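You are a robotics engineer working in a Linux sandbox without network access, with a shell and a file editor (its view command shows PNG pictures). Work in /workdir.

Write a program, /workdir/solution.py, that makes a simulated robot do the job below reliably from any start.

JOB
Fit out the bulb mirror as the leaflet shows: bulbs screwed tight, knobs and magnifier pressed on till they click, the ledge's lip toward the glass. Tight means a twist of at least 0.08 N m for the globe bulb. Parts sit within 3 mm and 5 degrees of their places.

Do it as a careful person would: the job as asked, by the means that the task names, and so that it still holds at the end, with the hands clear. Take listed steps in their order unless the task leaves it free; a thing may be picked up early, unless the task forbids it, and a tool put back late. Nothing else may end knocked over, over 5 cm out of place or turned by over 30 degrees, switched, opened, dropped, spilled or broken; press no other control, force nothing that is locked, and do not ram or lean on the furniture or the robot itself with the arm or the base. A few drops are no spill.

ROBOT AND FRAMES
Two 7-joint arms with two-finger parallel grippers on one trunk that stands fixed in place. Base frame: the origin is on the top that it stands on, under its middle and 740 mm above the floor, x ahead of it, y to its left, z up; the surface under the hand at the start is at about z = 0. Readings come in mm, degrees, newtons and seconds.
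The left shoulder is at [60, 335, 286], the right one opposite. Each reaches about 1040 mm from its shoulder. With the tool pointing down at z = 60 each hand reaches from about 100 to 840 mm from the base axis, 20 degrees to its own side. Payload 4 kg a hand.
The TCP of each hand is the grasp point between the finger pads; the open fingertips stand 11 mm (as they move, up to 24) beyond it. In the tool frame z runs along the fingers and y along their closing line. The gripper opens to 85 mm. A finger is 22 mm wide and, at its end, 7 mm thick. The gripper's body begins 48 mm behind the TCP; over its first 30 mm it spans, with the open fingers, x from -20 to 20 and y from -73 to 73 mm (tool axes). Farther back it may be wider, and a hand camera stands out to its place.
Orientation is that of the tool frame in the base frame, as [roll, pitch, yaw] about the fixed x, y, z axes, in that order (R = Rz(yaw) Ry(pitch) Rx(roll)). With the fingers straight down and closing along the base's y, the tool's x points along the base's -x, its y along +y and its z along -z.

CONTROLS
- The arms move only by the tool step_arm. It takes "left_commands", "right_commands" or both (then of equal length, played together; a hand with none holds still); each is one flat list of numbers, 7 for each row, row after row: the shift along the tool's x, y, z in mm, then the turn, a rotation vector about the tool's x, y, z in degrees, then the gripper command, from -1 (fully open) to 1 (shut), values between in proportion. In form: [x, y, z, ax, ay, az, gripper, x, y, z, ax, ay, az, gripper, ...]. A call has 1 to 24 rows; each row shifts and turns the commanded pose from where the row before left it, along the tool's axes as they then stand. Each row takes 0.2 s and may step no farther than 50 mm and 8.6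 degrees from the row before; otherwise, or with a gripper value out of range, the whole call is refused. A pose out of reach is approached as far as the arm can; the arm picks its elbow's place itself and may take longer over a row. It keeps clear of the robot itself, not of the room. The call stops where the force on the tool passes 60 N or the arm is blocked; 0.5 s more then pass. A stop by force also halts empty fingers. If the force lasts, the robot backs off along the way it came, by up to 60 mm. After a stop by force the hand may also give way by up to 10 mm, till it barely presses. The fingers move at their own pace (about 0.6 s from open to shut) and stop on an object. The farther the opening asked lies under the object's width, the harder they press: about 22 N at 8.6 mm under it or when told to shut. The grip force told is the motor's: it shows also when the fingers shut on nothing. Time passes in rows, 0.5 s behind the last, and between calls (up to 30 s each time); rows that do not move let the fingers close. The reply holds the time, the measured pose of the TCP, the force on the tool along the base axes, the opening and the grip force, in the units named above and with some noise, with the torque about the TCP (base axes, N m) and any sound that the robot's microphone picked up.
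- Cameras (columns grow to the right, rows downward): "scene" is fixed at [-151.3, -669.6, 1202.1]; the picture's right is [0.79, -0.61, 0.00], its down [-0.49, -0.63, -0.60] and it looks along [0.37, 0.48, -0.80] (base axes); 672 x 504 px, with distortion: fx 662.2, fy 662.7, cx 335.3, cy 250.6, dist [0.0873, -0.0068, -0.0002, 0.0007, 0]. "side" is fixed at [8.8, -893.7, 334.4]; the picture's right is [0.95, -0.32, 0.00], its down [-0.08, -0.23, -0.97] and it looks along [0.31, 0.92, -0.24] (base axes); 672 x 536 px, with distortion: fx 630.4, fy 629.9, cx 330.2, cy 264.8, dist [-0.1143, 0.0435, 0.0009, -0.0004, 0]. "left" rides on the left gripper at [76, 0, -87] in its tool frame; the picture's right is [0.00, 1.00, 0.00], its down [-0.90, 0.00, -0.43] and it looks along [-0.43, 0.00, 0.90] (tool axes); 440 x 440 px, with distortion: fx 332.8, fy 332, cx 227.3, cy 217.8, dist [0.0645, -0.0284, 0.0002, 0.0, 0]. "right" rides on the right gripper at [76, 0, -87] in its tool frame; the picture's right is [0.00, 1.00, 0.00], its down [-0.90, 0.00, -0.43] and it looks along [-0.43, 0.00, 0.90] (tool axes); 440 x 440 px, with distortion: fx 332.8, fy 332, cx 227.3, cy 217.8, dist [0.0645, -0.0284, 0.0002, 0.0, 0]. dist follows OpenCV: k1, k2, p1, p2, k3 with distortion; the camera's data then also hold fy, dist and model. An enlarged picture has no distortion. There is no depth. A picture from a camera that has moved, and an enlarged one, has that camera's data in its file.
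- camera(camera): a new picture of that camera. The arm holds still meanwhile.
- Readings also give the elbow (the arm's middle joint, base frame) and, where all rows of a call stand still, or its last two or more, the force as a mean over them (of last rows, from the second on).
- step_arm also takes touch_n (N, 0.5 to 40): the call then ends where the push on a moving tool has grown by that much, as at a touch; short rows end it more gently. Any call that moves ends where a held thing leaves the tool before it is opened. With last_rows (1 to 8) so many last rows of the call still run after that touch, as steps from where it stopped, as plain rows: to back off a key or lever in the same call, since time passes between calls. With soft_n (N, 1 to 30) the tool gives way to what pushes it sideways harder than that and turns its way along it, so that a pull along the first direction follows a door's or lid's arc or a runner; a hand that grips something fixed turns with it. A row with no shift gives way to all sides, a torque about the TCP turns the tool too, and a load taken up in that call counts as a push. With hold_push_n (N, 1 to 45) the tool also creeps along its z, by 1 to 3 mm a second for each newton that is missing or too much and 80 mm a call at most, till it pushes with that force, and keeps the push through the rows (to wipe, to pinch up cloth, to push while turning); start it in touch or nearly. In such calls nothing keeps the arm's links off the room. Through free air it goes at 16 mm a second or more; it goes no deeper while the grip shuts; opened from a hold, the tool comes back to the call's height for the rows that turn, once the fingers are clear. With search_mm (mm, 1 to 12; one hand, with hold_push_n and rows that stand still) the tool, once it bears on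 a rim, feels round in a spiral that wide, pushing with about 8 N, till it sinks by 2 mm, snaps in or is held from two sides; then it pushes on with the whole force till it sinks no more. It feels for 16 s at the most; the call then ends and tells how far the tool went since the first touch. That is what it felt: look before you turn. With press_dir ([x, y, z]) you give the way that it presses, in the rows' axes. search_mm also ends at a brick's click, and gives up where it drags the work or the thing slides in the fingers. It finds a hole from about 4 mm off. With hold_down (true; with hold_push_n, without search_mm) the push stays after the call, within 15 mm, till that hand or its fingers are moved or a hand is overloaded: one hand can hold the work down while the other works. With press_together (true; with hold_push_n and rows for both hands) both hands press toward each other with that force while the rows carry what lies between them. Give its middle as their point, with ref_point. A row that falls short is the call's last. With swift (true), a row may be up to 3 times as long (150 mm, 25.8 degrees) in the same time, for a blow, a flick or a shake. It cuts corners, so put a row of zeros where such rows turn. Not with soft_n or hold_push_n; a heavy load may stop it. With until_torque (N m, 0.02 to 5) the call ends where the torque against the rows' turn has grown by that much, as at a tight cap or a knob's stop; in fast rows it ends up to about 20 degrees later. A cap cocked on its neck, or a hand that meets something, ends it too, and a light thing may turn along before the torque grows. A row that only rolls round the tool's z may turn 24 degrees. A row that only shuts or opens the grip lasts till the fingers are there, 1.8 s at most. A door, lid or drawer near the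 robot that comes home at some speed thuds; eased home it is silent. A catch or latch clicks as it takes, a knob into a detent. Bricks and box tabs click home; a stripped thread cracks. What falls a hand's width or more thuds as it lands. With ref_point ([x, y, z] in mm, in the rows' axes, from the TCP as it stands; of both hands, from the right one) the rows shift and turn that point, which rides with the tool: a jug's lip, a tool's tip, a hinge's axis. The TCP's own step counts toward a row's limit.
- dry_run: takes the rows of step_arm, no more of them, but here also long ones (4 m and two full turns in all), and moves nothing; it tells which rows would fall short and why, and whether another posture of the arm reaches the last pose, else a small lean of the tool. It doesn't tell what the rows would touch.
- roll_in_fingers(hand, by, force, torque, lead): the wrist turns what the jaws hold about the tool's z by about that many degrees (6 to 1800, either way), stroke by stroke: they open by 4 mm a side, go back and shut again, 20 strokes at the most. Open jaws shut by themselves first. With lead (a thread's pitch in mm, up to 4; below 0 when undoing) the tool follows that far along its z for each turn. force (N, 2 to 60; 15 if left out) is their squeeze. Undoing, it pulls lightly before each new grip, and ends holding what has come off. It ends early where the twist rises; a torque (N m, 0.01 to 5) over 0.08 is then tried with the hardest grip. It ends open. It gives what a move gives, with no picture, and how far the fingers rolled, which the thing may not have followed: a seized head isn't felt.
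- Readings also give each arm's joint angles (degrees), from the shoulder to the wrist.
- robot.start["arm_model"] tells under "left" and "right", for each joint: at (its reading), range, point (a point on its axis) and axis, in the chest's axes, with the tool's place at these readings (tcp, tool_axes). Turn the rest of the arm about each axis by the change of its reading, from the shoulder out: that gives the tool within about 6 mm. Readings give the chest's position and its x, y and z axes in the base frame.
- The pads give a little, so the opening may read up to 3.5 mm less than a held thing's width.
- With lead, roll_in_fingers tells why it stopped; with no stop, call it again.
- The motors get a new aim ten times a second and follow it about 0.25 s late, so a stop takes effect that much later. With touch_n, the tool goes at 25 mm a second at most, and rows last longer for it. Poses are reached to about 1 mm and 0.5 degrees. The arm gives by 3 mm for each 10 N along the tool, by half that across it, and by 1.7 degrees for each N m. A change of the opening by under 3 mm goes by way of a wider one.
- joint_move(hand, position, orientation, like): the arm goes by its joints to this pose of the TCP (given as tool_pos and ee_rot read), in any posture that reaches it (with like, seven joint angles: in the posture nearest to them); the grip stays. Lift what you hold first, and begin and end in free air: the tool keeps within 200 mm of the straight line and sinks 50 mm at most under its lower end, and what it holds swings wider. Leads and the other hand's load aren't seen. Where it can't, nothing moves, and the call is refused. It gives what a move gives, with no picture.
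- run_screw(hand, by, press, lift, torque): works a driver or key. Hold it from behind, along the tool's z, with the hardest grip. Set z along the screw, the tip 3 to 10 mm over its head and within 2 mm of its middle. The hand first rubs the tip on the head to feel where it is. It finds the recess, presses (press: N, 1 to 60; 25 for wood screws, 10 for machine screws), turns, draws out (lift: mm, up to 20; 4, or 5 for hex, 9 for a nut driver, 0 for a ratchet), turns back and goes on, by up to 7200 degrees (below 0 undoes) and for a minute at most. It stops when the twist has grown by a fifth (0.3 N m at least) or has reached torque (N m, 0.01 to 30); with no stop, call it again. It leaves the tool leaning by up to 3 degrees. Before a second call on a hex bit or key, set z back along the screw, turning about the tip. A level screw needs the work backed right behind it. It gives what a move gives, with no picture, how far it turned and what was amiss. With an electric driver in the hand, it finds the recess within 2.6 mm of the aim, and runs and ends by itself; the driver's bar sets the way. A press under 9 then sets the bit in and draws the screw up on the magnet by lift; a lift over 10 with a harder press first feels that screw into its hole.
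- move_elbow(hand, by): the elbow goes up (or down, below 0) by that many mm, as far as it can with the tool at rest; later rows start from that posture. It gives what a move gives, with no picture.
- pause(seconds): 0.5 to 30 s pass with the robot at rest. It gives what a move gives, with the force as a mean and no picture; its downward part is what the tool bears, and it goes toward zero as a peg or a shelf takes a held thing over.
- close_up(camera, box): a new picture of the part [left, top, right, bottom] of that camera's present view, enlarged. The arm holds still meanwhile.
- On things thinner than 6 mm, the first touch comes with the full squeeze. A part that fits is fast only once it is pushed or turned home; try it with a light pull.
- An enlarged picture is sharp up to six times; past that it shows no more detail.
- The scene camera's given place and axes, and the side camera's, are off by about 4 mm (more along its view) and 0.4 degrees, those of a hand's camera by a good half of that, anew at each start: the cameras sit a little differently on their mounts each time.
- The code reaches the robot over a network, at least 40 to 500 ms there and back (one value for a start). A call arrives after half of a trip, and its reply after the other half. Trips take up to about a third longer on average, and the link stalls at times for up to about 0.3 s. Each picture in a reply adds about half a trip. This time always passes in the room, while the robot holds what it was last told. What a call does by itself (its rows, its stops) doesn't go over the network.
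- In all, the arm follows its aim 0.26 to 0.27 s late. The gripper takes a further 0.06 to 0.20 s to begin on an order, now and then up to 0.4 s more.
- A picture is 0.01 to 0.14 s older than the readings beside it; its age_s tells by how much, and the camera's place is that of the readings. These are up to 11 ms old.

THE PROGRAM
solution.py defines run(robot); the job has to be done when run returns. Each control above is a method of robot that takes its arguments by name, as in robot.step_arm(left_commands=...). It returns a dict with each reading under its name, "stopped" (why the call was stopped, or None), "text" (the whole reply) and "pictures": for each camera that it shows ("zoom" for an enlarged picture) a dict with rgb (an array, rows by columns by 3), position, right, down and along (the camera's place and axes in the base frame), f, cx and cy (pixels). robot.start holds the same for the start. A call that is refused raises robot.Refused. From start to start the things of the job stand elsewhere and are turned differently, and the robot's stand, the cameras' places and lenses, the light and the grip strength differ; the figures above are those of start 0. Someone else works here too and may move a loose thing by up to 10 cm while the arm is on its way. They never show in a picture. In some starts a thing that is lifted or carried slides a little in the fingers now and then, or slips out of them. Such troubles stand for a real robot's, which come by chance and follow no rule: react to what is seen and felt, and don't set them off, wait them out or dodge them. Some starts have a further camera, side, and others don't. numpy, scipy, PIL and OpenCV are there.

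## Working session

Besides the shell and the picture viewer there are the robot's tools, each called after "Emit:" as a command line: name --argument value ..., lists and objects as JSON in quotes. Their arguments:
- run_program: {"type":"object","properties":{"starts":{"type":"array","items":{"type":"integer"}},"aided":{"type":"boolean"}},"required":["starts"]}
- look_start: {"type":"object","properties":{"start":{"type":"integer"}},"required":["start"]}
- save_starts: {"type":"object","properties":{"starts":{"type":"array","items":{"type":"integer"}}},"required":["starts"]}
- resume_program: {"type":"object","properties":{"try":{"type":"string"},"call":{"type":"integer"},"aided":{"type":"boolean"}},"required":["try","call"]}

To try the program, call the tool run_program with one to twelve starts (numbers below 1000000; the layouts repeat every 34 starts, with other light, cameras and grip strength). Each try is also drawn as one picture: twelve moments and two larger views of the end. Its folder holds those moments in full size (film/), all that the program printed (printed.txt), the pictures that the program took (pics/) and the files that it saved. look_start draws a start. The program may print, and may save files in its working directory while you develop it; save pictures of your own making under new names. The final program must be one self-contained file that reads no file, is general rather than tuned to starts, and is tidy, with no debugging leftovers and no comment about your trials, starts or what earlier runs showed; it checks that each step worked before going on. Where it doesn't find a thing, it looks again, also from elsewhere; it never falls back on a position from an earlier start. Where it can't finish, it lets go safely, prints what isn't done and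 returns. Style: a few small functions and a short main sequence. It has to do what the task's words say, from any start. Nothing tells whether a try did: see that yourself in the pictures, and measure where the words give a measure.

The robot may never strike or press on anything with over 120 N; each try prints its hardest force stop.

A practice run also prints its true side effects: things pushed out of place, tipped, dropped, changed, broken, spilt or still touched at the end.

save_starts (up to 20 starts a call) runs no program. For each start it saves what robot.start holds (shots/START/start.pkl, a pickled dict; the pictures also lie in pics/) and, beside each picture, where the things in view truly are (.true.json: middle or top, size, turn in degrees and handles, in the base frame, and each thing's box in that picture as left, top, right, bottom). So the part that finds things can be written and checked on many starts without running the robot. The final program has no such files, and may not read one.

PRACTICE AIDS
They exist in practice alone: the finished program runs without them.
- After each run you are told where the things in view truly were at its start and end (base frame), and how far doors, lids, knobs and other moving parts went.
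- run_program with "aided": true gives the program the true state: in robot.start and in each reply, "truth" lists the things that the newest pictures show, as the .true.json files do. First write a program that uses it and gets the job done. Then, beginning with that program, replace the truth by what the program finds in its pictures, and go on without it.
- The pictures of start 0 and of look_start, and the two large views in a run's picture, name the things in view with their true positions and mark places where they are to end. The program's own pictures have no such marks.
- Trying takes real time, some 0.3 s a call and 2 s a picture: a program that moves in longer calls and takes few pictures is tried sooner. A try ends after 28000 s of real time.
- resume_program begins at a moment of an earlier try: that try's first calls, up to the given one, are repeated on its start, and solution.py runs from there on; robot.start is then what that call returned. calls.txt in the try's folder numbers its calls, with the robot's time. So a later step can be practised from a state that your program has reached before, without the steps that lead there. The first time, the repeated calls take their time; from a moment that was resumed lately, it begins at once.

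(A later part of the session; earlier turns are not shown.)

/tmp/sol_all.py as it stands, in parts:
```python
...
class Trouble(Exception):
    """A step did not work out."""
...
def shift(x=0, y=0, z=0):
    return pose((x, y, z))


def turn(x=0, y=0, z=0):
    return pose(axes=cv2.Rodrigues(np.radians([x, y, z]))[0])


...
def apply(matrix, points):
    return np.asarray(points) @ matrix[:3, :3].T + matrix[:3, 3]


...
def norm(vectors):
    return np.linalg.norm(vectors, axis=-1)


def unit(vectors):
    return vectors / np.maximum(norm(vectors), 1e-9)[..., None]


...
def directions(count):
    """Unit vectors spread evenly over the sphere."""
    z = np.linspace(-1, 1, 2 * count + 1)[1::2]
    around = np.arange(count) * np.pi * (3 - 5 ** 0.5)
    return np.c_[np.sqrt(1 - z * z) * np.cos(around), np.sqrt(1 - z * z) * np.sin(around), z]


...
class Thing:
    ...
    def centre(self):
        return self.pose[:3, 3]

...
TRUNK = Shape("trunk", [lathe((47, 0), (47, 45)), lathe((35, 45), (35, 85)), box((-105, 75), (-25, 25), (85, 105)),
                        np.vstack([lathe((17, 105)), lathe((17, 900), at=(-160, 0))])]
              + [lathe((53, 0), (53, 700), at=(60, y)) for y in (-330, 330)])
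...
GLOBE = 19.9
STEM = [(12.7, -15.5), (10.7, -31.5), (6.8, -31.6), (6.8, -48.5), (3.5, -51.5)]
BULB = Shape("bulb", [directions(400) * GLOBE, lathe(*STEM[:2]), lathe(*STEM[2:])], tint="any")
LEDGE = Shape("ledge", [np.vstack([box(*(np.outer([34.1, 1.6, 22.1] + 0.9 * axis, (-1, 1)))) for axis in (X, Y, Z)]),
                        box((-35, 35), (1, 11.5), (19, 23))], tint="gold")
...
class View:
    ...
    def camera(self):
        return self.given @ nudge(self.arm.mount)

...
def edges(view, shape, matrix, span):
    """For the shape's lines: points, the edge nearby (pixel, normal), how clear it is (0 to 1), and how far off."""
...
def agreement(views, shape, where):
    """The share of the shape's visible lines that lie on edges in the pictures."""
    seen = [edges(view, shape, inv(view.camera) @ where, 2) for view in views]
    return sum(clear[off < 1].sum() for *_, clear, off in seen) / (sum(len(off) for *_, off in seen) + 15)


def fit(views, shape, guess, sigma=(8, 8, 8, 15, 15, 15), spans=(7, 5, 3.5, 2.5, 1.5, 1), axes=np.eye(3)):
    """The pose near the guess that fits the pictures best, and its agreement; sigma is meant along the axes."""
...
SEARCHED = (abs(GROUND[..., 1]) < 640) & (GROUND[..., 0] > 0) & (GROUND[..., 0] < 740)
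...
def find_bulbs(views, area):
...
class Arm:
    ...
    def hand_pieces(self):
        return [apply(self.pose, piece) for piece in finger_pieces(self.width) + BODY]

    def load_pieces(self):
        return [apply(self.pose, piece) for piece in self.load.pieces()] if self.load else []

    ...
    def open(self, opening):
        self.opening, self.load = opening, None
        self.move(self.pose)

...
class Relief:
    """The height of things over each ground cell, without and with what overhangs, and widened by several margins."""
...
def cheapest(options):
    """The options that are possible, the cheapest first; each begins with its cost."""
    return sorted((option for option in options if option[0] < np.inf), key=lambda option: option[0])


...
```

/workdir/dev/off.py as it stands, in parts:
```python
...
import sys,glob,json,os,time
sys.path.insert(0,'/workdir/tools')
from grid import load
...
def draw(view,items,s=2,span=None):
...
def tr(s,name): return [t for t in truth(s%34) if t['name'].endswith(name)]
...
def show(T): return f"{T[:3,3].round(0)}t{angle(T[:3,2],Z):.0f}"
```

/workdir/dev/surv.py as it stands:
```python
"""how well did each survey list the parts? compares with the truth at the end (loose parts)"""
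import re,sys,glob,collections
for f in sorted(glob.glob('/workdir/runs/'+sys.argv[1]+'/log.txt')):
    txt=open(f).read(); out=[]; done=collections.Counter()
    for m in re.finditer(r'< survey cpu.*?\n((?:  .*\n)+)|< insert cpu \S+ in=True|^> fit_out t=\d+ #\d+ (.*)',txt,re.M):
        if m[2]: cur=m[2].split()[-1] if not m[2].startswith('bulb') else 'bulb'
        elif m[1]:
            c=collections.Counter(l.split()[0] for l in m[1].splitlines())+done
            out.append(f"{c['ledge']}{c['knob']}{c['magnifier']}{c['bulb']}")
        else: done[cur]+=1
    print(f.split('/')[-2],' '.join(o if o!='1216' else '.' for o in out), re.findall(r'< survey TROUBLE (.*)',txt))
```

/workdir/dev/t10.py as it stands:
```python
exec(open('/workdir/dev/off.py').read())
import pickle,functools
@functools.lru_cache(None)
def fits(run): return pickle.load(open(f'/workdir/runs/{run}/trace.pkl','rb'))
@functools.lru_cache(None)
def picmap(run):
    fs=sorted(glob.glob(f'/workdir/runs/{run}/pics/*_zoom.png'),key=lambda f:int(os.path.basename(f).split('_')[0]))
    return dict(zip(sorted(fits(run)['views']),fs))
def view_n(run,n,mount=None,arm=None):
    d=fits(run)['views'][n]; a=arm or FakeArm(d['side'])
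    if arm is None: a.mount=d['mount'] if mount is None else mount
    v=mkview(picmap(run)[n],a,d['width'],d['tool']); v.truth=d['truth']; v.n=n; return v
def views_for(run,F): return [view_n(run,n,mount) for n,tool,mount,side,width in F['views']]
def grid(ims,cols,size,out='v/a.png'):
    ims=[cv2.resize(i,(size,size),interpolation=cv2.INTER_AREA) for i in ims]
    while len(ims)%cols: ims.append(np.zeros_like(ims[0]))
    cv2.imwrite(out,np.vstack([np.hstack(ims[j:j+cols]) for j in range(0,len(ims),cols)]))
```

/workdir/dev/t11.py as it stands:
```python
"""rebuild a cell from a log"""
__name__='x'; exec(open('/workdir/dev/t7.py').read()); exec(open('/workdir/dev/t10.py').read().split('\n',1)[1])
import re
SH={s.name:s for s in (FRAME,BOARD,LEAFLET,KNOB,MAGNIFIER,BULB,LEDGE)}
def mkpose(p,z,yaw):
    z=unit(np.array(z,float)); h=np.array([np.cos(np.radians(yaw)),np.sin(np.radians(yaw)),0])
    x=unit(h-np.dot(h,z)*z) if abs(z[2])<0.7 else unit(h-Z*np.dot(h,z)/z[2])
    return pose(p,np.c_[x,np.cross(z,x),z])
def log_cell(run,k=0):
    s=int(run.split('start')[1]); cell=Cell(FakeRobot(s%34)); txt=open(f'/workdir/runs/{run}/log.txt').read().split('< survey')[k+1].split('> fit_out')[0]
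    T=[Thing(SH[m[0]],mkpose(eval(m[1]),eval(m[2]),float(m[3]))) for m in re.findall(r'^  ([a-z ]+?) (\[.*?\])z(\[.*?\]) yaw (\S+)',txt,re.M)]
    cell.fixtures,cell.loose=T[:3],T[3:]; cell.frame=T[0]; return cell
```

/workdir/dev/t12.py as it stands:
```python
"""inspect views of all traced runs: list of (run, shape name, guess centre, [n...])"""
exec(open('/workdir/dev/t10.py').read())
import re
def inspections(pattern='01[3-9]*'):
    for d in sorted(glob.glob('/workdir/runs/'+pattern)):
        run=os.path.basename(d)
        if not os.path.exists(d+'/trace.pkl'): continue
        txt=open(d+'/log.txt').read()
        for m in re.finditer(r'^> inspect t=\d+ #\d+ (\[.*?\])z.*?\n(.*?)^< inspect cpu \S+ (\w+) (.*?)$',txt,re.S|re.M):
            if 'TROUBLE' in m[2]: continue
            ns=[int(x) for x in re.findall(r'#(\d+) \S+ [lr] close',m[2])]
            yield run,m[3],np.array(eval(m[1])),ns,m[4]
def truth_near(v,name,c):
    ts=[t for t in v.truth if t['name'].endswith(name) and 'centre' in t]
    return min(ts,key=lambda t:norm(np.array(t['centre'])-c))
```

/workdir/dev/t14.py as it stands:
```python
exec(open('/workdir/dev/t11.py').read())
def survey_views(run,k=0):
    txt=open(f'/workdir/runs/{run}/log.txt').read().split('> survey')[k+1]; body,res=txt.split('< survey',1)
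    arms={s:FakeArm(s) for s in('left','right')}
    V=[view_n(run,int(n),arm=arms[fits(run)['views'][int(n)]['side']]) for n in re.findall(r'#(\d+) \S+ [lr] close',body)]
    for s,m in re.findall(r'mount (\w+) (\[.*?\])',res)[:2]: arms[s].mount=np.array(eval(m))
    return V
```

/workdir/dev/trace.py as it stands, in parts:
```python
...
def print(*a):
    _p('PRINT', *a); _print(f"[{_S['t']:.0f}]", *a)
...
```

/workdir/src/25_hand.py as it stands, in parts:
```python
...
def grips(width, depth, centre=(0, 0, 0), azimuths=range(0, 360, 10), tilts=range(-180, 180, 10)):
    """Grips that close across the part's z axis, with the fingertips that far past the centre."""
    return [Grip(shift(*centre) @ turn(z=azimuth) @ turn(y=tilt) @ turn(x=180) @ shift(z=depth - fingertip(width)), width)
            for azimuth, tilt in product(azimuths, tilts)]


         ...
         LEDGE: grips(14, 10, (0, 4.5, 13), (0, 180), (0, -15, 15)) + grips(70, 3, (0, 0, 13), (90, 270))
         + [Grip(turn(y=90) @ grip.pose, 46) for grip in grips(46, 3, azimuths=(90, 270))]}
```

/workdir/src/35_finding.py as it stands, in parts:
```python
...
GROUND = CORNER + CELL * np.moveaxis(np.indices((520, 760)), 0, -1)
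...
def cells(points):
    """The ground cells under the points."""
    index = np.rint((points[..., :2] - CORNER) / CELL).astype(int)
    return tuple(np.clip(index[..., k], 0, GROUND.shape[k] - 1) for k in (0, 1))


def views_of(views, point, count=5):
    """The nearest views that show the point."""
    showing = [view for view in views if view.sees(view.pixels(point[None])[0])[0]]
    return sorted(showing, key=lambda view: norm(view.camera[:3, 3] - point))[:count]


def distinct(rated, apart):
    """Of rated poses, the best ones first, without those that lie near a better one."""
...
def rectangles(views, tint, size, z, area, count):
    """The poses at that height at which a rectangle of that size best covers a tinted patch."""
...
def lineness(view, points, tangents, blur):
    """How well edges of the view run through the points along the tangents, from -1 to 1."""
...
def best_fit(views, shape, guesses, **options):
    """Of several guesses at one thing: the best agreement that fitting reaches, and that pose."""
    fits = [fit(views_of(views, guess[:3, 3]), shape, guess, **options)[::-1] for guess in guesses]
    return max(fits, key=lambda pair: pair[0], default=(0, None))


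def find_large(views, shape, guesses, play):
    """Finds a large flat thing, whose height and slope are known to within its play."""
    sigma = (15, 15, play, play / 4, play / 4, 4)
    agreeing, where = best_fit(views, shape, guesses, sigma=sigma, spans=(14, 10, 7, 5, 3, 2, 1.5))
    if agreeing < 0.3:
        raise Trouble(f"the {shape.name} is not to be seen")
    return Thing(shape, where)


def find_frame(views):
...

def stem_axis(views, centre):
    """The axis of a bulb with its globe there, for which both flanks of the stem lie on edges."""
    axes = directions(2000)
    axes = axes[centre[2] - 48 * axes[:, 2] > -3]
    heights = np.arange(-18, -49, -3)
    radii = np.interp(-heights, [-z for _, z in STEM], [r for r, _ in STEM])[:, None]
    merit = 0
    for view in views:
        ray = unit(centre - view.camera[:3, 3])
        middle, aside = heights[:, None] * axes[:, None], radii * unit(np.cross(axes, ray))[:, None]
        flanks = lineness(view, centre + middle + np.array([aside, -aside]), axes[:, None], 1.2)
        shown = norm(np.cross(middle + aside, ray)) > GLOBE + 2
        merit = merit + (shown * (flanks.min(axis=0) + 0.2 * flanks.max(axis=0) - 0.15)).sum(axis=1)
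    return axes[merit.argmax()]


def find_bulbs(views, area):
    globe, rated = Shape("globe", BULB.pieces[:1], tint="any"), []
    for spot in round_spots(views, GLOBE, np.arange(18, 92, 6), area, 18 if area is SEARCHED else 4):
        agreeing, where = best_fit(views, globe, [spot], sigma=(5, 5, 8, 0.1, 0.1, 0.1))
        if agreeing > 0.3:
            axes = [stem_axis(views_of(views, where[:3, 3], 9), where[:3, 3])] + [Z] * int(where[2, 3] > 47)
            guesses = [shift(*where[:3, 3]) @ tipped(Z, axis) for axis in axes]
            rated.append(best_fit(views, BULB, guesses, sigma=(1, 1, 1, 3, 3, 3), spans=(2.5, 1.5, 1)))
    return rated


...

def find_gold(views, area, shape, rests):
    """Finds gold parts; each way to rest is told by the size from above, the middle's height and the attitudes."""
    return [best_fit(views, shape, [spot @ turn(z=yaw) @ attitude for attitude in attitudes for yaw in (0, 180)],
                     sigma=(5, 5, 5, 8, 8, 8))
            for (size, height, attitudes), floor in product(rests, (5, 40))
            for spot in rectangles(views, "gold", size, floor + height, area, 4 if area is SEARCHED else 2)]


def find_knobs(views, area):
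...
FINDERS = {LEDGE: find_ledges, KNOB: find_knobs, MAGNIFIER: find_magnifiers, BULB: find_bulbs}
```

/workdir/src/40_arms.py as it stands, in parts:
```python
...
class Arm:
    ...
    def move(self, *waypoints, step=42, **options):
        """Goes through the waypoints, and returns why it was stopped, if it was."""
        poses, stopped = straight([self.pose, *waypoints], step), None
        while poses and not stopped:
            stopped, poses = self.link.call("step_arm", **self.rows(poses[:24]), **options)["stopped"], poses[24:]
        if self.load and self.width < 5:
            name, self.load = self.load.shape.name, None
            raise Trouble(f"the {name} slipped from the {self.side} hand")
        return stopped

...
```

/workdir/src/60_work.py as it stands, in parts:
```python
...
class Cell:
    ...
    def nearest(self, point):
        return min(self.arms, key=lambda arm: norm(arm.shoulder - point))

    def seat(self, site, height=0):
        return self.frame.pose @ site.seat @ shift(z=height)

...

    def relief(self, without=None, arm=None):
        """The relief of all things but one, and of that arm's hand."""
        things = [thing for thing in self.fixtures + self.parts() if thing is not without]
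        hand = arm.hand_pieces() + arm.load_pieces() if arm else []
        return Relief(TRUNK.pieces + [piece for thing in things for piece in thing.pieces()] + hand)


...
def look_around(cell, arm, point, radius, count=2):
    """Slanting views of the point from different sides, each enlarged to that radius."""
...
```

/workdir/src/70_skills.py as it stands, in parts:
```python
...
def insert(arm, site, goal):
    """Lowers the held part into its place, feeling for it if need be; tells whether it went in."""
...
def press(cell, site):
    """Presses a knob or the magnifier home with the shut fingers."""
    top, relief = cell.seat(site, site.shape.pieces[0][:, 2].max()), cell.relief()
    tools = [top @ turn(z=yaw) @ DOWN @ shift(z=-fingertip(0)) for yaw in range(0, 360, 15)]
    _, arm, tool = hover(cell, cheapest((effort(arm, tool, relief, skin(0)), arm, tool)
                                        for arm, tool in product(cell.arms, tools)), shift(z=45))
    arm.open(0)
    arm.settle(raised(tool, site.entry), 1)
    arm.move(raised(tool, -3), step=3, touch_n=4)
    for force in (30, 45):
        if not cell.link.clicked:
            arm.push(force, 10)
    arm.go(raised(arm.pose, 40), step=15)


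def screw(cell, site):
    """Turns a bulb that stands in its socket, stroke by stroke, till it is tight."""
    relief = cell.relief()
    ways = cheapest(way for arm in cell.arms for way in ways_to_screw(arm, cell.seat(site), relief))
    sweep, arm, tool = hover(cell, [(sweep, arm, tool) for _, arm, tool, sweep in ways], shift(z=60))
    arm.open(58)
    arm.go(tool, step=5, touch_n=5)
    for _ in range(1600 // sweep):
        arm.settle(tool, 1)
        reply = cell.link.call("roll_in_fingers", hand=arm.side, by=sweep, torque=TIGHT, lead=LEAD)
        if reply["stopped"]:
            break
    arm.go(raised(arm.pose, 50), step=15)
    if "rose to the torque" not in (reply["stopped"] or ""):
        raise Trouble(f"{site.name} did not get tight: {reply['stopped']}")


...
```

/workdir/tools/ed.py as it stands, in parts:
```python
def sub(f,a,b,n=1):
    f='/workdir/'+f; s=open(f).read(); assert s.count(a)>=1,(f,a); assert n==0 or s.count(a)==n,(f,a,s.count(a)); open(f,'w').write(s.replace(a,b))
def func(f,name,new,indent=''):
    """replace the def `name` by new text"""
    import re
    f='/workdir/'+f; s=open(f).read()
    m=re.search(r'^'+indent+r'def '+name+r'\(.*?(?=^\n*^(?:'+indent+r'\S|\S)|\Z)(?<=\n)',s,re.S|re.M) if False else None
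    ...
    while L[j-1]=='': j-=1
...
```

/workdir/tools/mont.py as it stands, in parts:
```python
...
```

```bash
cd /workdir && cat > /tmp/e1.py <<'EOF'
import sys; sys.path.insert(0,'/workdir/tools')
from ed import *
func('src/60_work.py','parts','''
    def parts(self, without=None):
        seated = [Thing(site.shape, self.seat(site)) for site in self.filled if site is not without]
        return seated + [part for part in self.loose if part is not without]
''','    ')
func('src/60_work.py','relief','''
    def relief(self, without=None, arm=None):
        """The relief of all things but one loose part or one site's part, and of that arm's hand."""
        pieces = [piece for thing in self.fixtures + self.parts(without) for piece in thing.pieces()]
        return Relief(TRUNK.pieces + pieces + (arm.hand_pieces() + arm.load_pieces() if arm else []))
''','    ')
sub('src/70_skills.py','site.shape.pieces[0][:, 2].max()), cell.relief()','site.shape.pieces[0][:, 2].max()), cell.relief(without=site)')
sub('src/70_skills.py','''    relief = cell.relief()
    ways = cheapest(way for arm in cell.arms for way in ways_to_screw''','''    relief = cell.relief(without=site)
    ways = cheapest(way for arm in cell.arms for way in ways_to_screw''')
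EOF
python3 /tmp/e1.py; grep -n "left the tool" runs/*/log.txt | cut -c1-400 | head -20; grep -h "stopped" runs/01[3-6]*/log.txt | grep -o "'stopped[^']*'" | sed 's/[0-9.]\+/N/g' | sort | uniq -c | sort -rn | head -30
cat > dev/t15.py <<'EOF'
exec(open('/workdir/dev/t14.py').read())
for run,k in (('016_start78',0),('016_start97',0)):
    V=survey_views(run,k)
    for ag,T in find_bulbs(V,SEARCHED):
        P=np.vstack(Thing(BULB,T).pieces())
        print(run,round(ag,2),show(T),'low',P[:,2].min().round(1))
    print([ (t['centre'],t['tilt']) for t in tr(int(run[9:]),'bulb')])
EOF
python3 dev/t15.py; python3 dev/surv.py '016*'
```

```text
runs/013_start11/log.txt:780:    #729 1366.2 r step_5  p=[290.7,-210.2,88.2] r=[-179.7,-3.1,89.2] F=[-0.3,-0.5,-0.2] w=0.0 J=[6,20,-22,138,11,23,52] ['stopped in row 5 (right hand): the held thing left the tool; the commanded pose is now the measured one']
runs/016_start71/log.txt:95:    #95 225.4 r step_24  p=[399.4,-284.8,178.8] r=[179.6,19.1,48.4] F=[-0.7,0.0,0.9] M=[0.03,0.0,0.02] w=0.2 J=[-7,29,-34,103,25,73,11] ['heard: thud','stopped in row 24 (right hand): the held thing left the tool; the commanded pose is now the measured one']
runs/016_start82/log.txt:123:    #123 255.2 l step_1  p=[224.2,-242.6,34.8] r=[178.7,-1.1,9.9] F=[-1.5,2.1,7.4] M=[0.03,0.07,0.03] w=0.0 J=[65,56,-19,73,21,53,-98] ['stopped in row 1 (left hand): the held thing left the tool; the commanded pose is now the measured one']
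runs/016_start92/log.txt:105:    #105 227.0 r step_17  p=[516.0,-150.9,195.2] r=[-164.2,-9.7,57.9] F=[-0.2,0.1,1.2] M=[-0.09,-0.04,0.04] w=8.2 J=[6,34,-7,85,-15,68,54] ['heard: thud','stopped in row 10 (right hand): the held thing left the tool; the commanded pose is now the measured one']
runs/016_start92/log.txt:106:< hand_over TROUBLE the right hand did not arrive: stopped in row 10 (right hand): the held thing left the tool; the commanded pose is now the measured one
runs/016_start92/log.txt:107:< fit_out TROUBLE the right hand did not arrive: stopped in row 10 (right hand): the held thing left the tool; the commanded pose is now the measured one
runs/016_start92/log.txt:108:PRINT Looking again, as the right hand did not arrive: stopped in row 10 (right hand): the held thing left the tool; the commanded pose is now the measured one.
     61 'stopped in row N (left hand): the force on the tool changed by as much as was asked; the commanded pose now li'
     35 'stopped in row N (right hand): the force on the tool changed by as much as was asked; the commanded pose now l'
      8 'stopped in row N (right hand): it sank and bears again,or is held from two sides; the commanded pose is now t'
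      6 'stopped: the twist at the wrist rose to the torque asked for'
      6 'stopped in row N (left hand): it sank and bears again,or is held from two sides; the commanded pose is now the measured one'
      5 'stopped in row N (left hand): it sank and bears again,or is held from two sides; the commanded pose is now th'
      3 'stopped in row N (right hand): the held thing left the tool; the commanded pose is now the measured one'
      3 'stopped in row N (left hand): the force on the tool changed by as much as was asked; the commanded pose now l'
      1 'stopped in row N (right hand): the force on the tool changed by as much as was asked; the commanded pose now '
      1 'stopped in row N (left hand): the held thing left the tool; the commanded pose is now the measured one'
016_start78 0.83 [465. 309.  56.]t24 low 7.8
016_start78 0.87 [417. 488.  57.]t1 low 5.1
016_start78 0.47 [ 224. -260.   29.]t163 low 9.4
016_start78 0.77 [227. 420.  58.]t1 low 6.0
016_start78 0.71 [179. 257.  52.]t2 low 0.1
016_start78 0.71 [494. 513.  56.]t0 low 4.7
016_start78 0.34 [447. 230.  53.]t141 low 33.1
016_start78 0.63 [ 87. 438.  20.]t62 low -9.0
016_start78 0.26 [366. 234.  49.]t154 low 29.0
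016_start78 0.34 [447. -20.  54.]t151 low 34.2
016_start78 0.33 [288. -20.  54.]t155 low 34.3
016_start78 0.23 [368. -21.  30.]t158 low 10.5
016_start78 0.42 [ 518. -211.   11.]t163 low -8.5
[([83.0, 452.0, 15.0], 74), ([179.0, 258.0, 35.0], 0), ([228.0, 421.0, 41.0], 0), ([418.0, 489.0, 41.0], 0), ([466.0, 309.0, 41.0], 0), ([495.0, 513.0, 41.0], 0)]
016_start97 0.88 [501. 191.  57.]t2 low 5.3
016_start97 0.9 [309. 344.  57.]t1 low 5.2
016_start97 0.6 [584. 307.  20.]t78 low -0.3
016_start97 0.53 [ 507. -409.   17.]t158 low -2.4
016_start97 0.69 [213. 183.  26.]t70 low 3.5
016_start97 0.62 [177. 171.  52.]t11 low 0.3
016_start97 0.32 [ 500. -387.   88.]t12 low 37.3
016_start97 0.52 [139. 236.  21.]t63 low -6.7
016_start97 0.26 [166. -95.  51.]t148 low 31.4
016_start97 0.29 [219.  60.  50.]t165 low 30.6
016_start97 0.27 [458. -27.  53.]t156 low 32.9
016_start97 0.21 [ 432. -103.   30.]t154 low 9.8
016_start97 0.32 [ 502. -370.   76.]t46 low 37.6
[([141.0, 251.0, 16.0], 73), ([177.0, 171.0, 35.0], 0), ([225.0, 192.0, 22.0], 73), ([309.0, 343.0, 41.0], 0), ([501.0, 190.0, 41.0], 0), ([569.0, 306.0, 15.0], 74)]
016_start69 . . . . . . . . . . . . . . []
016_start71 . . . . . . . . . . . . . . []
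016_start74 . . . . . . . . . . . . . . []
016_start76 . . . . . . . . . . . . . . []
016_start78 1215 1215 1215 1215 1215 1215 1215 1215 . 1215 1215 . . 1215 []
016_start81 . . . . . . . . . . . . . . []
016_start82 . . . . . . . . . . . . . . []
016_start88 . . . . . . . . . . . . . . []
016_start89 . . . 1215 . . . . . . . . . . []
016_start92 . . . . . . . . . . . . . . []
016_start94 . . . . . . . . . . . . . . []
016_start97 1215 1215 . . . . 1215 1215 . . . . . . []
```

```bash
cd /workdir && cat > /tmp/e2.py <<'EOF'
import sys; sys.path.insert(0,'/workdir/tools')
from ed import *
sub('src/35_finding.py','axes = axes[centre[2] - 48 * axes[:, 2] > -3]','axes = axes[centre[2] - 48 * axes[:, 2] > 3]')
func('src/35_finding.py','find_large','''
def find_large(views, shape, guesses, play):
    """Finds a large flat thing, whose height and slope are known to within its play."""
    sigma = (15, 15, play, play / 4, play / 4, 4)
    agreeing, where = best_fit(views, shape, guesses, sigma=sigma, spans=(14, 10, 7, 5, 3, 2, 1.5))
    if agreeing < 0.3:
        raise Trouble(f"the {shape.name} is not to be seen")
    return Thing(shape, fit(views, shape, where, sigma)[0])
''')
func('src/35_finding.py','find_gold','''
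def find_gold(views, area, shape, rests):
    """Finds gold parts; each way to rest is told by the size from above, the middle's height and the attitudes."""
    return [best_fit(views, shape, [spot @ turn(z=yaw) @ attitude], sigma=(5, 5, 5, 8, 8, 8))
            for (size, height, attitudes), floor in product(rests, (5, 40))
            for spot in rectangles(views, "gold", size, floor + height, area, 4 if area is SEARCHED else 2)
            for attitude, yaw in product(attitudes, (0, 180))]
''')
func('src/60_work.py','inspect','''
def measure(views, part, relief):
    """The pose of the part that fits close views best; one that sinks into what it rests on counts for less."""
    floor, rated = ndimage.minimum_filter(relief.heights[0], 5), []
    for agreeing, guess in FINDERS[part.shape](views, norm(GROUND - part.centre[:2]) < 60):
        if agreeing > 0.3 and norm(guess[:3, 3] - part.centre) < 25:
            where, agreeing = fit(views, part.shape, guess, (2, 2, 2, 6, 6, 6), (3, 2, 1.5, 1))
            corners = np.vstack(Thing(part.shape, where).pieces())
            sunk = np.clip((floor[cells(corners)] - corners[:, 2]).max() - 2, 0, 8)
            rated += [(0.02 * sunk - agreeing, where)] * int(agreeing > 0.4)
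    if not rated:
        raise Trouble(f"the {part.shape.name} is no longer where it was")
    return cheapest(rated)[0][1]


def inspect(cell, part):
    """Measures a loose part from close by."""
    views = look_around(cell, cell.nearest(part.centre), part.centre, 65, 3 if part.shape is LEDGE else 2)
    part.pose = measure(views, part, cell.relief(without=part))
''')
sub('src/25_hand.py','grips(46, 3, azimuths','grips(46, 5.5, azimuths')
sub('src/40_arms.py','if self.load and self.width < 5:','if self.load and (self.width < 5 or "left the tool" in (stopped or "")):')
EOF
python3 /tmp/e2.py
cat > dev/t16.py <<'EOF'
exec(open('/workdir/dev/t14.py').read()); exec(open('/workdir/dev/t12.py').read().split('\n',2)[2])
names=sys.argv[2].split(',')
for run,name,c,ns,res in inspections(sys.argv[1]):
    if name not in names: continue
    try: cell=log_cell(run)
    except Exception as e: print(run,e); continue
    cell.loose=[p for p in cell.loose if norm(p.centre-c)>20 and p.shape is not SH[name]]
    V=[view_n(run,n) for n in ns]; t=time.time(); part=Thing(SH[name],shift(*c))
    try: T=measure(V,part,cell.relief())
    except Trouble as e: print(run,name,e); continue
    t0=truth_near(V[-1],name,c); mid={'bulb':(0,0,-16),'ledge':(0,4.5,0)}.get(name,(0,0,0))
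    print(run,name,show(T),'z',T[:3,2].round(2),'y',T[:3,1].round(2),'err',(apply(T,mid)-t0['centre']).round(1),'true',t0['tilt'],t0['yaw'],'ag',round(agreement(V,SH[name],T),2),round(time.time()-t,1),'s | was',res[:50],flush=True)
EOF
python3 dev/t16.py '01[46]*' ledge
```

```text
014_start0 ledge [ 402. -297.   14.]t78 z [-0.92  0.32  0.2 ] y [-0.19  0.07 -0.98] err [-0.7 -0.5  0.3] true 78 71.0 ag 0.88 2.9 s | was [402.1,-296.8,13.7]z[-0.93,0.32,0.19] T79.2 true [
014_start0 ledge [ 402. -297.   14.]t79 z [-0.92  0.33  0.2 ] y [-0.19  0.07 -0.98] err [-0.5 -0.5  0.7] true 78 71.0 ag 0.87 3.6 s | was [402.3,-296.8,14.2]z[-0.93,0.33,0.18] T79.5 true [
014_start11 ledge [ 337. -337.    8.]t90 z [ 0.99 -0.15  0.  ] y [-0.   -0.01  1.  ] err [ 0.8 -0.5 -0. ] true 90 82.0 ag 0.84 2.8 s | was [336.9,-337.5,8.5]z[0.99,-0.15,0.00] T89.8 true [3
014_start27 ledge [ 209. -190.    8.]t92 z [-1.   -0.06 -0.04] y [-0.04 -0.    1.  ] err [-0.4  0.4 -0.5] true 90 -86.0 ag 0.86 2.3 s | was [208.7,-189.6,8.0]z[-1.00,-0.06,-0.04] T92.1 true 
014_start29 ledge [ 187. -285.    8.]t88 z [ 0.38 -0.93  0.04] y [-0.13 -0.01  0.99] err [-0.8  1.   0.1] true 87 23.0 ag 0.87 1.7 s | was [186.8,-285.0,7.6]z[0.38,-0.93,0.04] T87.8 true [1
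014_start29 ledge [ 187. -285.    8.]t88 z [ 0.38 -0.93  0.04] y [-0.13 -0.01  0.99] err [-0.8  1.   0. ] true 87 23.0 ag 0.86 1.6 s | was [186.8,-284.9,7.6]z[0.38,-0.93,0.04] T87.9 true [1
014_start29 ledge [ 187. -285.    7.]t88 z [ 0.38 -0.93  0.04] y [-0.13 -0.01  0.99] err [-0.8  1.  -0.1] true 87 23.0 ag 0.85 2.1 s | was [186.7,-285.0,7.4]z[0.38,-0.93,0.04] T87.9 true [1
014_start29 ledge [ 187. -285.    8.]t88 z [ 0.38 -0.93  0.04] y [-0.13 -0.01  0.99] err [-0.9  1.2  0.3] true 87 23.0 ag 0.87 2.2 s | was [186.7,-284.7,7.8]z[0.38,-0.93,0.04] T87.9 true [1
014_start29 ledge [ 187. -285.    7.]t88 z [ 0.38 -0.93  0.04] y [-0.13 -0.01  0.99] err [-0.8  0.9 -0.2] true 87 23.0 ag 0.86 1.6 s | was [186.8,-285.0,7.4]z[0.38,-0.93,0.03] T88.0 true [1
014_start3 ledge [ 208. -447.    8.]t90 z [ 0.94  0.33 -0.01] y [0.   0.01 1.  ] err [-0.1  0.7 -0.2] true 90 109.0 ag 0.87 2.9 s | was [207.9,-447.4,8.3]z[0.94,0.33,-0.01] T90.3 true [2
014_start3 ledge [ 208. -447.    8.]t90 z [ 0.94  0.33 -0.  ] y [0.   0.01 1.  ] err [ 0.1  0.7 -0.3] true 90 109.0 ag 0.87 2.8 s | was [208.1,-447.3,8.2]z[0.94,0.33,-0.01] T90.3 true [2
014_start3 ledge [ 208. -447.    8.]t90 z [ 0.94  0.33 -0.01] y [0.   0.01 1.  ] err [-0.   0.8 -0.8] true 90 109.0 ag 0.86 2.8 s | was [208.0,-447.3,7.7]z[0.94,0.33,-0.01] T90.3 true [2
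014_start3 ledge [ 208. -447.    8.]t90 z [ 0.94  0.33 -0.  ] y [-0.    0.01  1.  ] err [ 0.   0.7 -0.9] true 90 109.0 ag 0.87 2.6 s | was [208.0,-447.3,7.6]z[0.94,0.33,-0.00] T90.1 true [2
014_start3 ledge [ 208. -448.    8.]t90 z [ 0.94  0.33 -0.  ] y [0. 0. 1.] err [-0.1  0.4 -0.1] true 90 109.0 ag 0.86 2.7 s | was [207.8,-447.7,8.3]z[0.94,0.33,-0.00] T90.2 true [2
014_start31 ledge [ 450. -492.    8.]t89 z [-0.93  0.37  0.02] y [ 0.02 -0.02  1.  ] err [-0.1  1.3 -0.1] true 90 -112.0 ag 0.84 2.3 s | was [449.8,-491.6,8.4]z[-0.93,0.37,0.02] T88.7 true [4
014_start5 ledge [ 140. -211.    9.]t98 z [-0.83  0.53 -0.14] y [-0.17 -0.    0.99] err [-0.3  0.1  1. ] true 98 -122.0 ag 0.88 1.7 s | was [140.4,-210.9,8.5]z[-0.83,0.53,-0.14] T98.0 true [
014_start8 ledge [ 275. -395.    8.]t89 z [ 0.85 -0.53  0.01] y [-0.01  0.01  1.  ] err [-1.1 -0.3 -0.7] true 90 58.0 ag 0.82 2.3 s | was [274.9,-395.4,7.8]z[0.85,-0.53,0.01] T89.4 true [2
014_start8 ledge [ 254. -472.   10.]t89 z [ 0.83 -0.56  0.02] y [-0.01  0.02  1.  ] err [-0.7 -1.5  1.1] true 90 56.0 ag 0.84 1.7 s | was [254.3,-471.6,9.6]z[0.83,-0.56,0.02] T89.0 true [2
016_start69 ledge [ 273. -139.    8.]t91 z [-0.09 -1.   -0.02] y [ 0.   -0.02  1.  ] err [ 0.6  0.1 -0.4] true 90 -5.0 ag 0.75 2.4 s | was [272.6,-138.8,8.1]z[-0.09,-1.00,-0.02] T90.9 true 
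016_start71 ledge [ 208. -447.    8.]t90 z [ 0.94  0.33 -0.  ] y [0. 0. 1.] err [ 0.3  1.2 -0. ] true 90 109.0 ag 0.83 2.8 s | was [208.3,-446.8,8.5]z[0.94,0.33,-0.00] T90.1 true [2
016_start71 ledge [ 471. -395.   15.]t109 z [ 0.83 -0.44 -0.33] y [ 0.29 -0.16  0.94] err [0.2 1.3 0.5] true 108 62.0 ag 0.76 3.0 s | was [473.0,-396.3,15.9]z[-0.88,0.46,-0.16] T99.2 true 
016_start71 ledge [ 471. -395.   16.]t110 z [ 0.83 -0.44 -0.34] y [ 0.3  -0.16  0.94] err [0.5 1.4 1. ] true 108 62.0 ag 0.71 2.7 s | was [471.2,-394.9,15.6]z[0.84,-0.43,-0.33] T109.1 true
016_start74 ledge [ 242. -196.    8.]t89 z [-0.02  1.    0.02] y [-0.01 -0.02  1.  ] err [-1.  -0.2 -0.3] true 90 -179.0 ag 0.85 2.2 s | was [242.0,-196.1,8.2]z[-0.02,1.00,0.02] T89.1 true [2
016_start76 ledge [ 276. -395.    8.]t89 z [ 0.85 -0.53  0.01] y [-0.01  0.01  1.  ] err [-0.1  0.4 -0.4] true 90 58.0 ag 0.87 2.6 s | was [275.9,-394.6,8.1]z[0.85,-0.53,0.01] T89.3 true [2
016_start78 ledge [ 343. -297.    9.]t90 z [-0.96  0.27  0.01] y [ 0.01 -0.01  1.  ] err [-0.7 -1.   0.1] true 90 -105.0 ag 0.84 2.1 s | was [343.3,-297.0,8.5]z[-0.96,0.27,0.01] T89.5 true [3
016_start81 ledge [ 412. -211.    8.]t91 z [-0.81 -0.59 -0.01] y [-0.   -0.02  1.  ] err [-0.9 -0.3 -0. ] true 90 -54.0 ag 0.85 2.6 s | was [412.1,-211.2,8.5]z[-0.81,-0.59,-0.01] T90.7 true 
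016_start82 ledge [ 215. -349.    9.]t89 z [ 0.82 -0.57  0.01] y [-0.01  0.01  1.  ] err [-0.1  0.3  0.7] true 90 55.0 ag 0.89 2.2 s | was [214.9,-348.8,9.2]z[0.82,-0.57,0.01] T89.5 true [2
016_start82 ledge [ 237. -236.   10.]t89 z [0.98 0.18 0.02] y [-0.02  0.    1.  ] err [0.1 0.3 1.2] true 90 100.0 ag 0.8 2.1 s | was [237.0,-235.7,9.5]z[-0.98,-0.18,-0.02] T91.0 true 
016_start82 ledge [ 246. -271.   10.]t89 z [0.97 0.23 0.02] y [-0.02 -0.01  1.  ] err [0.4 0.2 1.9] true 90 103.0 ag 0.89 1.8 s | was [246.4,-270.8,10.3]z[0.97,0.23,0.02] T88.8 true [2
016_start88 ledge [ 375. -463.    8.]t90 z [ 0.96 -0.28 -0.01] y [ 0.01 -0.01  1.  ] err [-0.9 -0.2 -0.2] true 90 74.0 ag 0.86 2.4 s | was [375.0,-463.2,8.3]z[0.96,-0.28,-0.01] T90.4 true [
016_start89 ledge [ 211. -407.    9.]t89 z [0.28 0.96 0.01] y [-0.02 -0.01  1.  ] err [0.  0.1 0.4] true 90 164.0 ag 0.86 1.6 s | was [211.1,-406.8,8.8]z[0.28,0.96,0.01] T89.3 true [21
016_start92 ledge [ 559. -266.    5.]t86 z [-0.69 -0.72  0.08] y [0.1  0.   0.99] err [ 0.4  2.  -0.2] true 86 -44.0 ag 0.71 2.3 s | was [558.8,-266.0,5.5]z[0.69,0.72,-0.08] T94.8 true [5
016_start92 ledge [ 595. -296.    3.]t91 z [ 0.91  0.41 -0.02] y [ 0.02 -0.01  1.  ] err [0.6 0.6 0.1] true 90 114.0 ag 0.84 2.1 s | was [594.5,-296.3,2.7]z[0.91,0.41,-0.02] T90.9 true [5
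016_start94 ledge [ 218. -238.   10.]t93 z [-0.94 -0.34 -0.04] y [-0.04 -0.03  1.  ] err [-0.  -0.2  1.2] true 90 -70.0 ag 0.88 1.9 s | was [218.1,-238.1,9.7]z[-0.94,-0.34,-0.04] T92.3 true 
016_start97 ledge [ 187. -285.    8.]t88 z [ 0.38 -0.93  0.03] y [-0.13 -0.02  0.99] err [-0.8  1.   0.2] true 87 23.0 ag 0.86 1.9 s | was [186.8,-284.9,7.7]z[0.38,-0.93,0.03] T88.1 true [1
016_start97 ledge [ 285. -248.    8.]t91 z [-0.92  0.38 -0.02] y [-0.02 -0.01  1.  ] err [-0.4  0.2 -0.6] true 90 -112.0 ag 0.85 2.2 s | was [284.7,-247.8,7.9]z[-0.92,0.38,-0.02] T90.9 true [
```

```bash
cd /workdir && python3 dev/t16.py '01[456]*' bulb,knob,magnifier > /tmp/t16.txt; awk '{print}' /tmp/t16.txt | cut -c1-210 | sed 's/ y \[[^]]*\]//' | grep -v "true 0 .*T[0-3]\.[0-9] " | head -70; wc -l /tmp/t16.txt
```

```text
014_start27 bulb [107.  99.  21.]t71 z [-0.32  0.89  0.32] err [-0.5  0.5 -0. ] true 73 -150.0 ag 0.77 1.1 s | was [107.5,98.8,21.2]z[-0.32,0.89,0.32] T71.1 true [11
014_start31 bulb [287. 234.  62.]t25 z [ 0.3  -0.28  0.91] err [-4.9  6.   2.2] true 0 -90.0 ag 0.69 1.2 s | was [287.0,234.4,61.7]z[0.31,-0.28,0.91] T24.9 true [2
014_start5 bulb [129. 235.  21.]t113 z [-0.92 -0.08 -0.39] err [-0.5  1.1  2.2] true 112 75.0 ag 0.81 1.1 s | was [128.8,234.7,21.0]z[-0.92,-0.09,-0.39] T112.8 true
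014_start5 bulb [129. 235.  21.]t113 z [-0.92 -0.08 -0.39] err [-0.5  1.2  1.9] true 112 75.0 ag 0.79 0.9 s | was [128.9,234.8,20.8]z[-0.92,-0.09,-0.39] T112.8 true
014_start8 magnifier [ 413. -342.   16.]t0 z [-0.   -0.01  1.  ] err [-0.4 -0.8  0.9] true 0 -91.0 ag 0.89 1.1 s | was [412.7,-342.3,12.5]z[-0.04,0.03,-1.00] T177.4 true
014_start8 magnifier [ 275. -301.   17.]t180 z [ 0.  0. -1.] err [-1.  -1.1  1.7] true 180 -91.0 ag 0.86 1.3 s | was [275.0,-301.1,16.7]z[0.01,0.00,-1.00] T179.6 true 
014_start8 bulb [84. 31. 21.]t163 z [-0.25 -0.16 -0.95] err [ 7.1 15.6 20.1] true 73 -50.0 ag 0.67 1.1 s | was [84.1,31.1,21.0]z[0.33,0.85,0.42] T65.4 true [81.0
016_start71 knob [ 542. -286.   14.]t16 z [ 0.27 -0.01  0.96] err [ 0.3  1.2 -0.1] true 17 -88.0 ag 0.77 1.1 s | was [542.2,-285.8,13.9]z[0.24,0.00,0.97] T13.9 true [5
016_start74 knob [ 136. -325.   14.]t17 z [-0.29 -0.01  0.96] err [-1.4 -0.1  0.4] true 21 -120.0 ag 0.77 1.0 s | was [135.6,-325.2,14.2]z[-0.25,-0.01,0.97] T14.5 true 
016_start74 knob [133. -23.  14.]t15 z [-0.26  0.02  0.97] err [-0.4 -0.1 -0.4] true 17 -1.0 ag 0.79 1.0 s | was [132.6,-23.1,13.6]z[-0.25,0.03,0.97] T14.5 true [1
016_start81 magnifier [ 540. -343.   14.]t11 z [ 0.18 -0.01  0.98] err [-0.7 -0.1  0.4] true 10 -130.0 ag 0.87 1.2 s | was [540.3,-343.1,14.4]z[0.18,-0.01,0.98] T10.4 true [
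016_start82 magnifier [ 138. -213.   14.]t8 z [-0.15 -0.    0.99] err [ 0.6 -0.6  1.8] true 8 20.0 ag 0.84 1.3 s | was [137.6,-212.6,13.7]z[-0.14,-0.00,0.99] T8.2 true [
016_start88 knob [ 178. -280.   12.]t10 z [-0.18  0.01  0.98] err [-1.2 -0.3 -0.7] true 14 -69.0 ag 0.78 1.3 s | was [177.8,-280.3,12.3]z[-0.16,0.01,0.99] T9.0 true [1
016_start89 knob [ 182. -190.   13.]t15 z [-0.26 -0.02  0.97] err [-0.2  0.2  0.2] true 15 18.0 ag 0.79 0.9 s | was [181.7,-189.7,13.2]z[-0.24,-0.02,0.97] T13.7 true 
016_start92 knob [ 187. -313.   14.]t21 z [-0.35 -0.02  0.93] err [ 0.1  1.5 -0.6] true 24 104.0 ag 0.79 1.0 s | was [187.2,-312.5,14.4]z[-0.32,-0.04,0.95] T18.5 true 
105 /tmp/t16.txt
```

```bash
cd /workdir && cat > dev/t17.py <<'EOF'
exec(open('/workdir/dev/t14.py').read()); exec(open('/workdir/dev/t12.py').read().split('\n',2)[2])
ims=[]
for run,name,c,ns,res in inspections('014*'):
    if name!='bulb' or not ((run=='014_start8' and c[0]<100) or (run=='014_start31' and abs(c[0]-287)<10)): continue
    cell=log_cell(run); cell.loose=[p for p in cell.loose if norm(p.centre-c)>20 and p.shape is not SH[name]]
    V=[view_n(run,n) for n in ns]; part=Thing(SH[name],shift(*c)); T=measure(V,part,cell.relief())
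    print(run,show(T),truth_near(V[-1],name,c))
    for ag,W in find_bulbs(V,norm(GROUND-c[:2])<60): print('   ',round(ag,2),show(W),W[:3,2].round(2))
    ims+=[draw(v,[(BULB,T)],1) for v in V]
grid(ims,2,440)
EOF
python3 dev/t17.py
```

```text
014_start31 [287. 234.  62.]t25 {'name': 'globe bulb', 'centre': [287.0, 233.0, 45.0], 'size': [39.0, 39.0, 70.0], 'yaw': -90.0, 'tilt': 0, 'foot_top_z': [10.0, 81.0]}
    0.7 [287. 234.  62.]t25 [ 0.31 -0.28  0.91]
    0.22 [303. 239.  31.]t163 [-0.25  0.13 -0.96]
014_start8 [84. 31. 21.]t163 {'name': 'globe bulb', 'centre': [81.0, 18.0, 16.0], 'size': [39.0, 39.0, 70.0], 'yaw': -50.0, 'tilt': 73, 'foot_top_z': [-19.0, 51.0]}
    0.66 [84. 31. 21.]t163 [-0.26 -0.16 -0.95]
```

View /workdir/v/a.png

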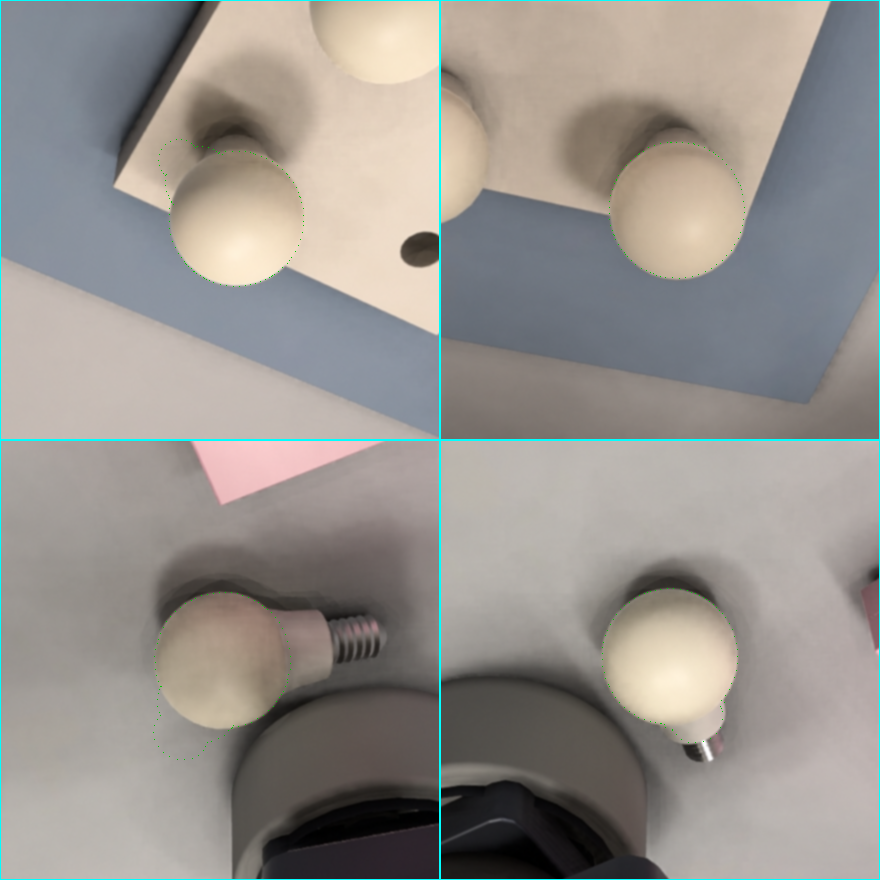

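```bash
cd /workdir && cat > /tmp/q.py <<'EOF'
exec(open('/workdir/dev/off.py').read())
import collections
print(collections.Counter(t['tilt'] for n in range(34) for t in tr(n,'bulb')))
print([(n,t['tilt'],t['centre']) for n in range(34) for t in tr(n,'bulb') if t['tilt'] not in (0,72,73,74)])
print({n:sum(t['tilt']>0 for t in tr(n,'bulb')) for n in range(34)})
EOF
python3 /tmp/q.py
cat > /tmp/e3.py <<'EOF'
import sys; sys.path.insert(0,'/workdir/tools')
from ed import *
func('src/35_finding.py','stem_axis','''
def stem_axes(views, centre):
    """Likely axes of a lying or leaning bulb with its globe there: both flanks of the stem lie on edges."""
    axes = directions(3000)
    axes = axes[abs(axes[:, 2] + 0.15) < 0.53]
    heights = np.arange(-18, -49, -3)
    radii = np.interp(-heights, [-z for _, z in STEM], [r for r, _ in STEM])[:, None]
    merit = 0
    for view in views:
        ray = unit(centre - view.camera[:3, 3])
        middle, aside = heights[:, None] * axes[:, None], radii * unit(np.cross(axes, ray))[:, None]
        flanks = np.maximum(lineness(view, centre + middle + np.array([aside, -aside]), axes[:, None], 1.2), -0.1)
        shown = norm(np.cross(middle + aside, ray)) > GLOBE + 2
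        merit = merit + (shown * (flanks.min(axis=0) + 0.2 * flanks.max(axis=0) - 0.1)).sum(axis=1)
    best = distinct([(merit[k], shift(*axes[k])) for k in np.argsort(-merit)[:200]], 0.3)
    return [where[:3, 3] for where in best[:3]]
''')
sub('src/35_finding.py','axes = [stem_axis(views_of(views, where[:3, 3], 9), where[:3, 3])] + [Z]','axes = stem_axes(views_of(views, where[:3, 3], 9), where[:3, 3]) + [Z]')
EOF
python3 /tmp/e3.py; python3 dev/t16.py '01[3456]*' bulb > /tmp/t16.txt;  cut -c1-210 /tmp/t16.txt | sed 's/ y \[[^]]*\]//' | grep -v "\]t[0-3] .*true 0 " | head -70; wc -l /tmp/t16.txt; python3 dev/t15.py
```

```text
Counter({0: 184, 73: 8, 74: 5, 66: 3, 51: 1, 112: 1, 123: 1, 81: 1})
[(1, 66, [132.0, 25.0, 19.0]), (1, 51, [265.0, 247.0, 31.0]), (5, 112, [144.0, 235.0, 25.0]), (13, 123, [533.0, 271.0, 29.0]), (13, 66, [540.0, 229.0, 19.0]), (22, 81, [494.0, 278.0, 18.0]), (33, 66, [183.0, 176.0, 20.0])]
{0: 0, 1: 2, 2: 0, 3: 0, 4: 0, 5: 1, 6: 1, 7: 1, 8: 1, 9: 1, 10: 1, 11: 0, 12: 1, 13: 2, 14: 0, 15: 0, 16: 0, 17: 0, 18: 0, 19: 1, 20: 0, 21: 0, 22: 1, 23: 0, 24: 1, 25: 0, 26: 1, 27: 1, 28: 0, 29: 3, 30: 0, 31: 0, 32: 0, 33: 1}
014_start27 bulb [107.  99.  21.]t71 z [-0.32  0.89  0.32] err [-0.5  0.5 -0. ] true 73 -150.0 ag 0.77 1.0 s | was [107.5,98.8,21.2]z[-0.32,0.89,0.32] T71.1 true [11
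014_start5 bulb [129. 235.  21.]t113 z [-0.92 -0.08 -0.39] err [-0.5  1.1  2.2] true 112 75.0 ag 0.81 1.0 s | was [128.8,234.7,21.0]z[-0.92,-0.09,-0.39] T112.8 true
014_start5 bulb [129. 235.  21.]t113 z [-0.92 -0.09 -0.39] err [-0.5  1.2  1.9] true 112 75.0 ag 0.79 1.4 s | was [128.9,234.8,20.8]z[-0.92,-0.09,-0.39] T112.8 true
014_start8 bulb [84. 31. 21.]t72 z [0.26 0.92 0.31] err [-1.  -1.5  0.1] true 73 -50.0 ag 0.8 1.0 s | was [84.1,31.1,21.0]z[0.33,0.85,0.42] T65.4 true [81.0
54 /tmp/t16.txt
016_start78 0.83 [465. 309.  57.]t2 low 4.9
016_start78 0.87 [417. 488.  57.]t1 low 5.1
016_start78 0.38 [ 224. -261.   29.]t133 low 9.5
016_start78 0.77 [227. 420.  58.]t1 low 6.0
016_start78 0.71 [179. 257.  52.]t2 low 0.1
016_start78 0.71 [494. 513.  56.]t0 low 4.7
016_start78 0.37 [447. 230.  53.]t133 low 33.0
016_start78 0.6 [ 87. 437.  20.]t69 low -4.2
016_start78 0.28 [367. 234.  49.]t72 low 27.8
016_start78 0.32 [447. -20.  54.]t112 low 33.8
016_start78 0.32 [288. -20.  54.]t132 low 34.7
016_start78 0.29 [368. -21.  30.]t101 low 10.5
016_start78 0.36 [ 518. -211.   11.]t76 low -8.7
[([83.0, 452.0, 15.0], 74), ([179.0, 258.0, 35.0], 0), ([228.0, 421.0, 41.0], 0), ([418.0, 489.0, 41.0], 0), ([466.0, 309.0, 41.0], 0), ([495.0, 513.0, 41.0], 0)]
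016_start97 0.88 [501. 191.  57.]t2 low 5.3
016_start97 0.9 [309. 344.  57.]t1 low 5.2
016_start97 0.62 [584. 307.  19.]t75 low -0.7
016_start97 0.58 [ 508. -409.   17.]t132 low -2.6
016_start97 0.74 [213. 183.  27.]t71 low 4.6
016_start97 0.61 [177. 171.  52.]t3 low 0.2
016_start97 0.3 [ 501. -387.   88.]t86 low 68.7
016_start97 0.52 [139. 236.  22.]t70 low -1.1
016_start97 0.27 [166. -95.  51.]t129 low 31.2
016_start97 0.33 [219.  60.  50.]t131 low 30.5
016_start97 0.31 [458. -27.  53.]t124 low 32.8
016_start97 0.27 [ 432. -103.   30.]t103 low 9.9
016_start97 0.3 [ 502. -370.   76.]t132 low 56.5
[([141.0, 251.0, 16.0], 73), ([177.0, 171.0, 35.0], 0), ([225.0, 192.0, 22.0], 73), ([309.0, 343.0, 41.0], 0), ([501.0, 190.0, 41.0], 0), ([569.0, 306.0, 15.0], 74)]
```

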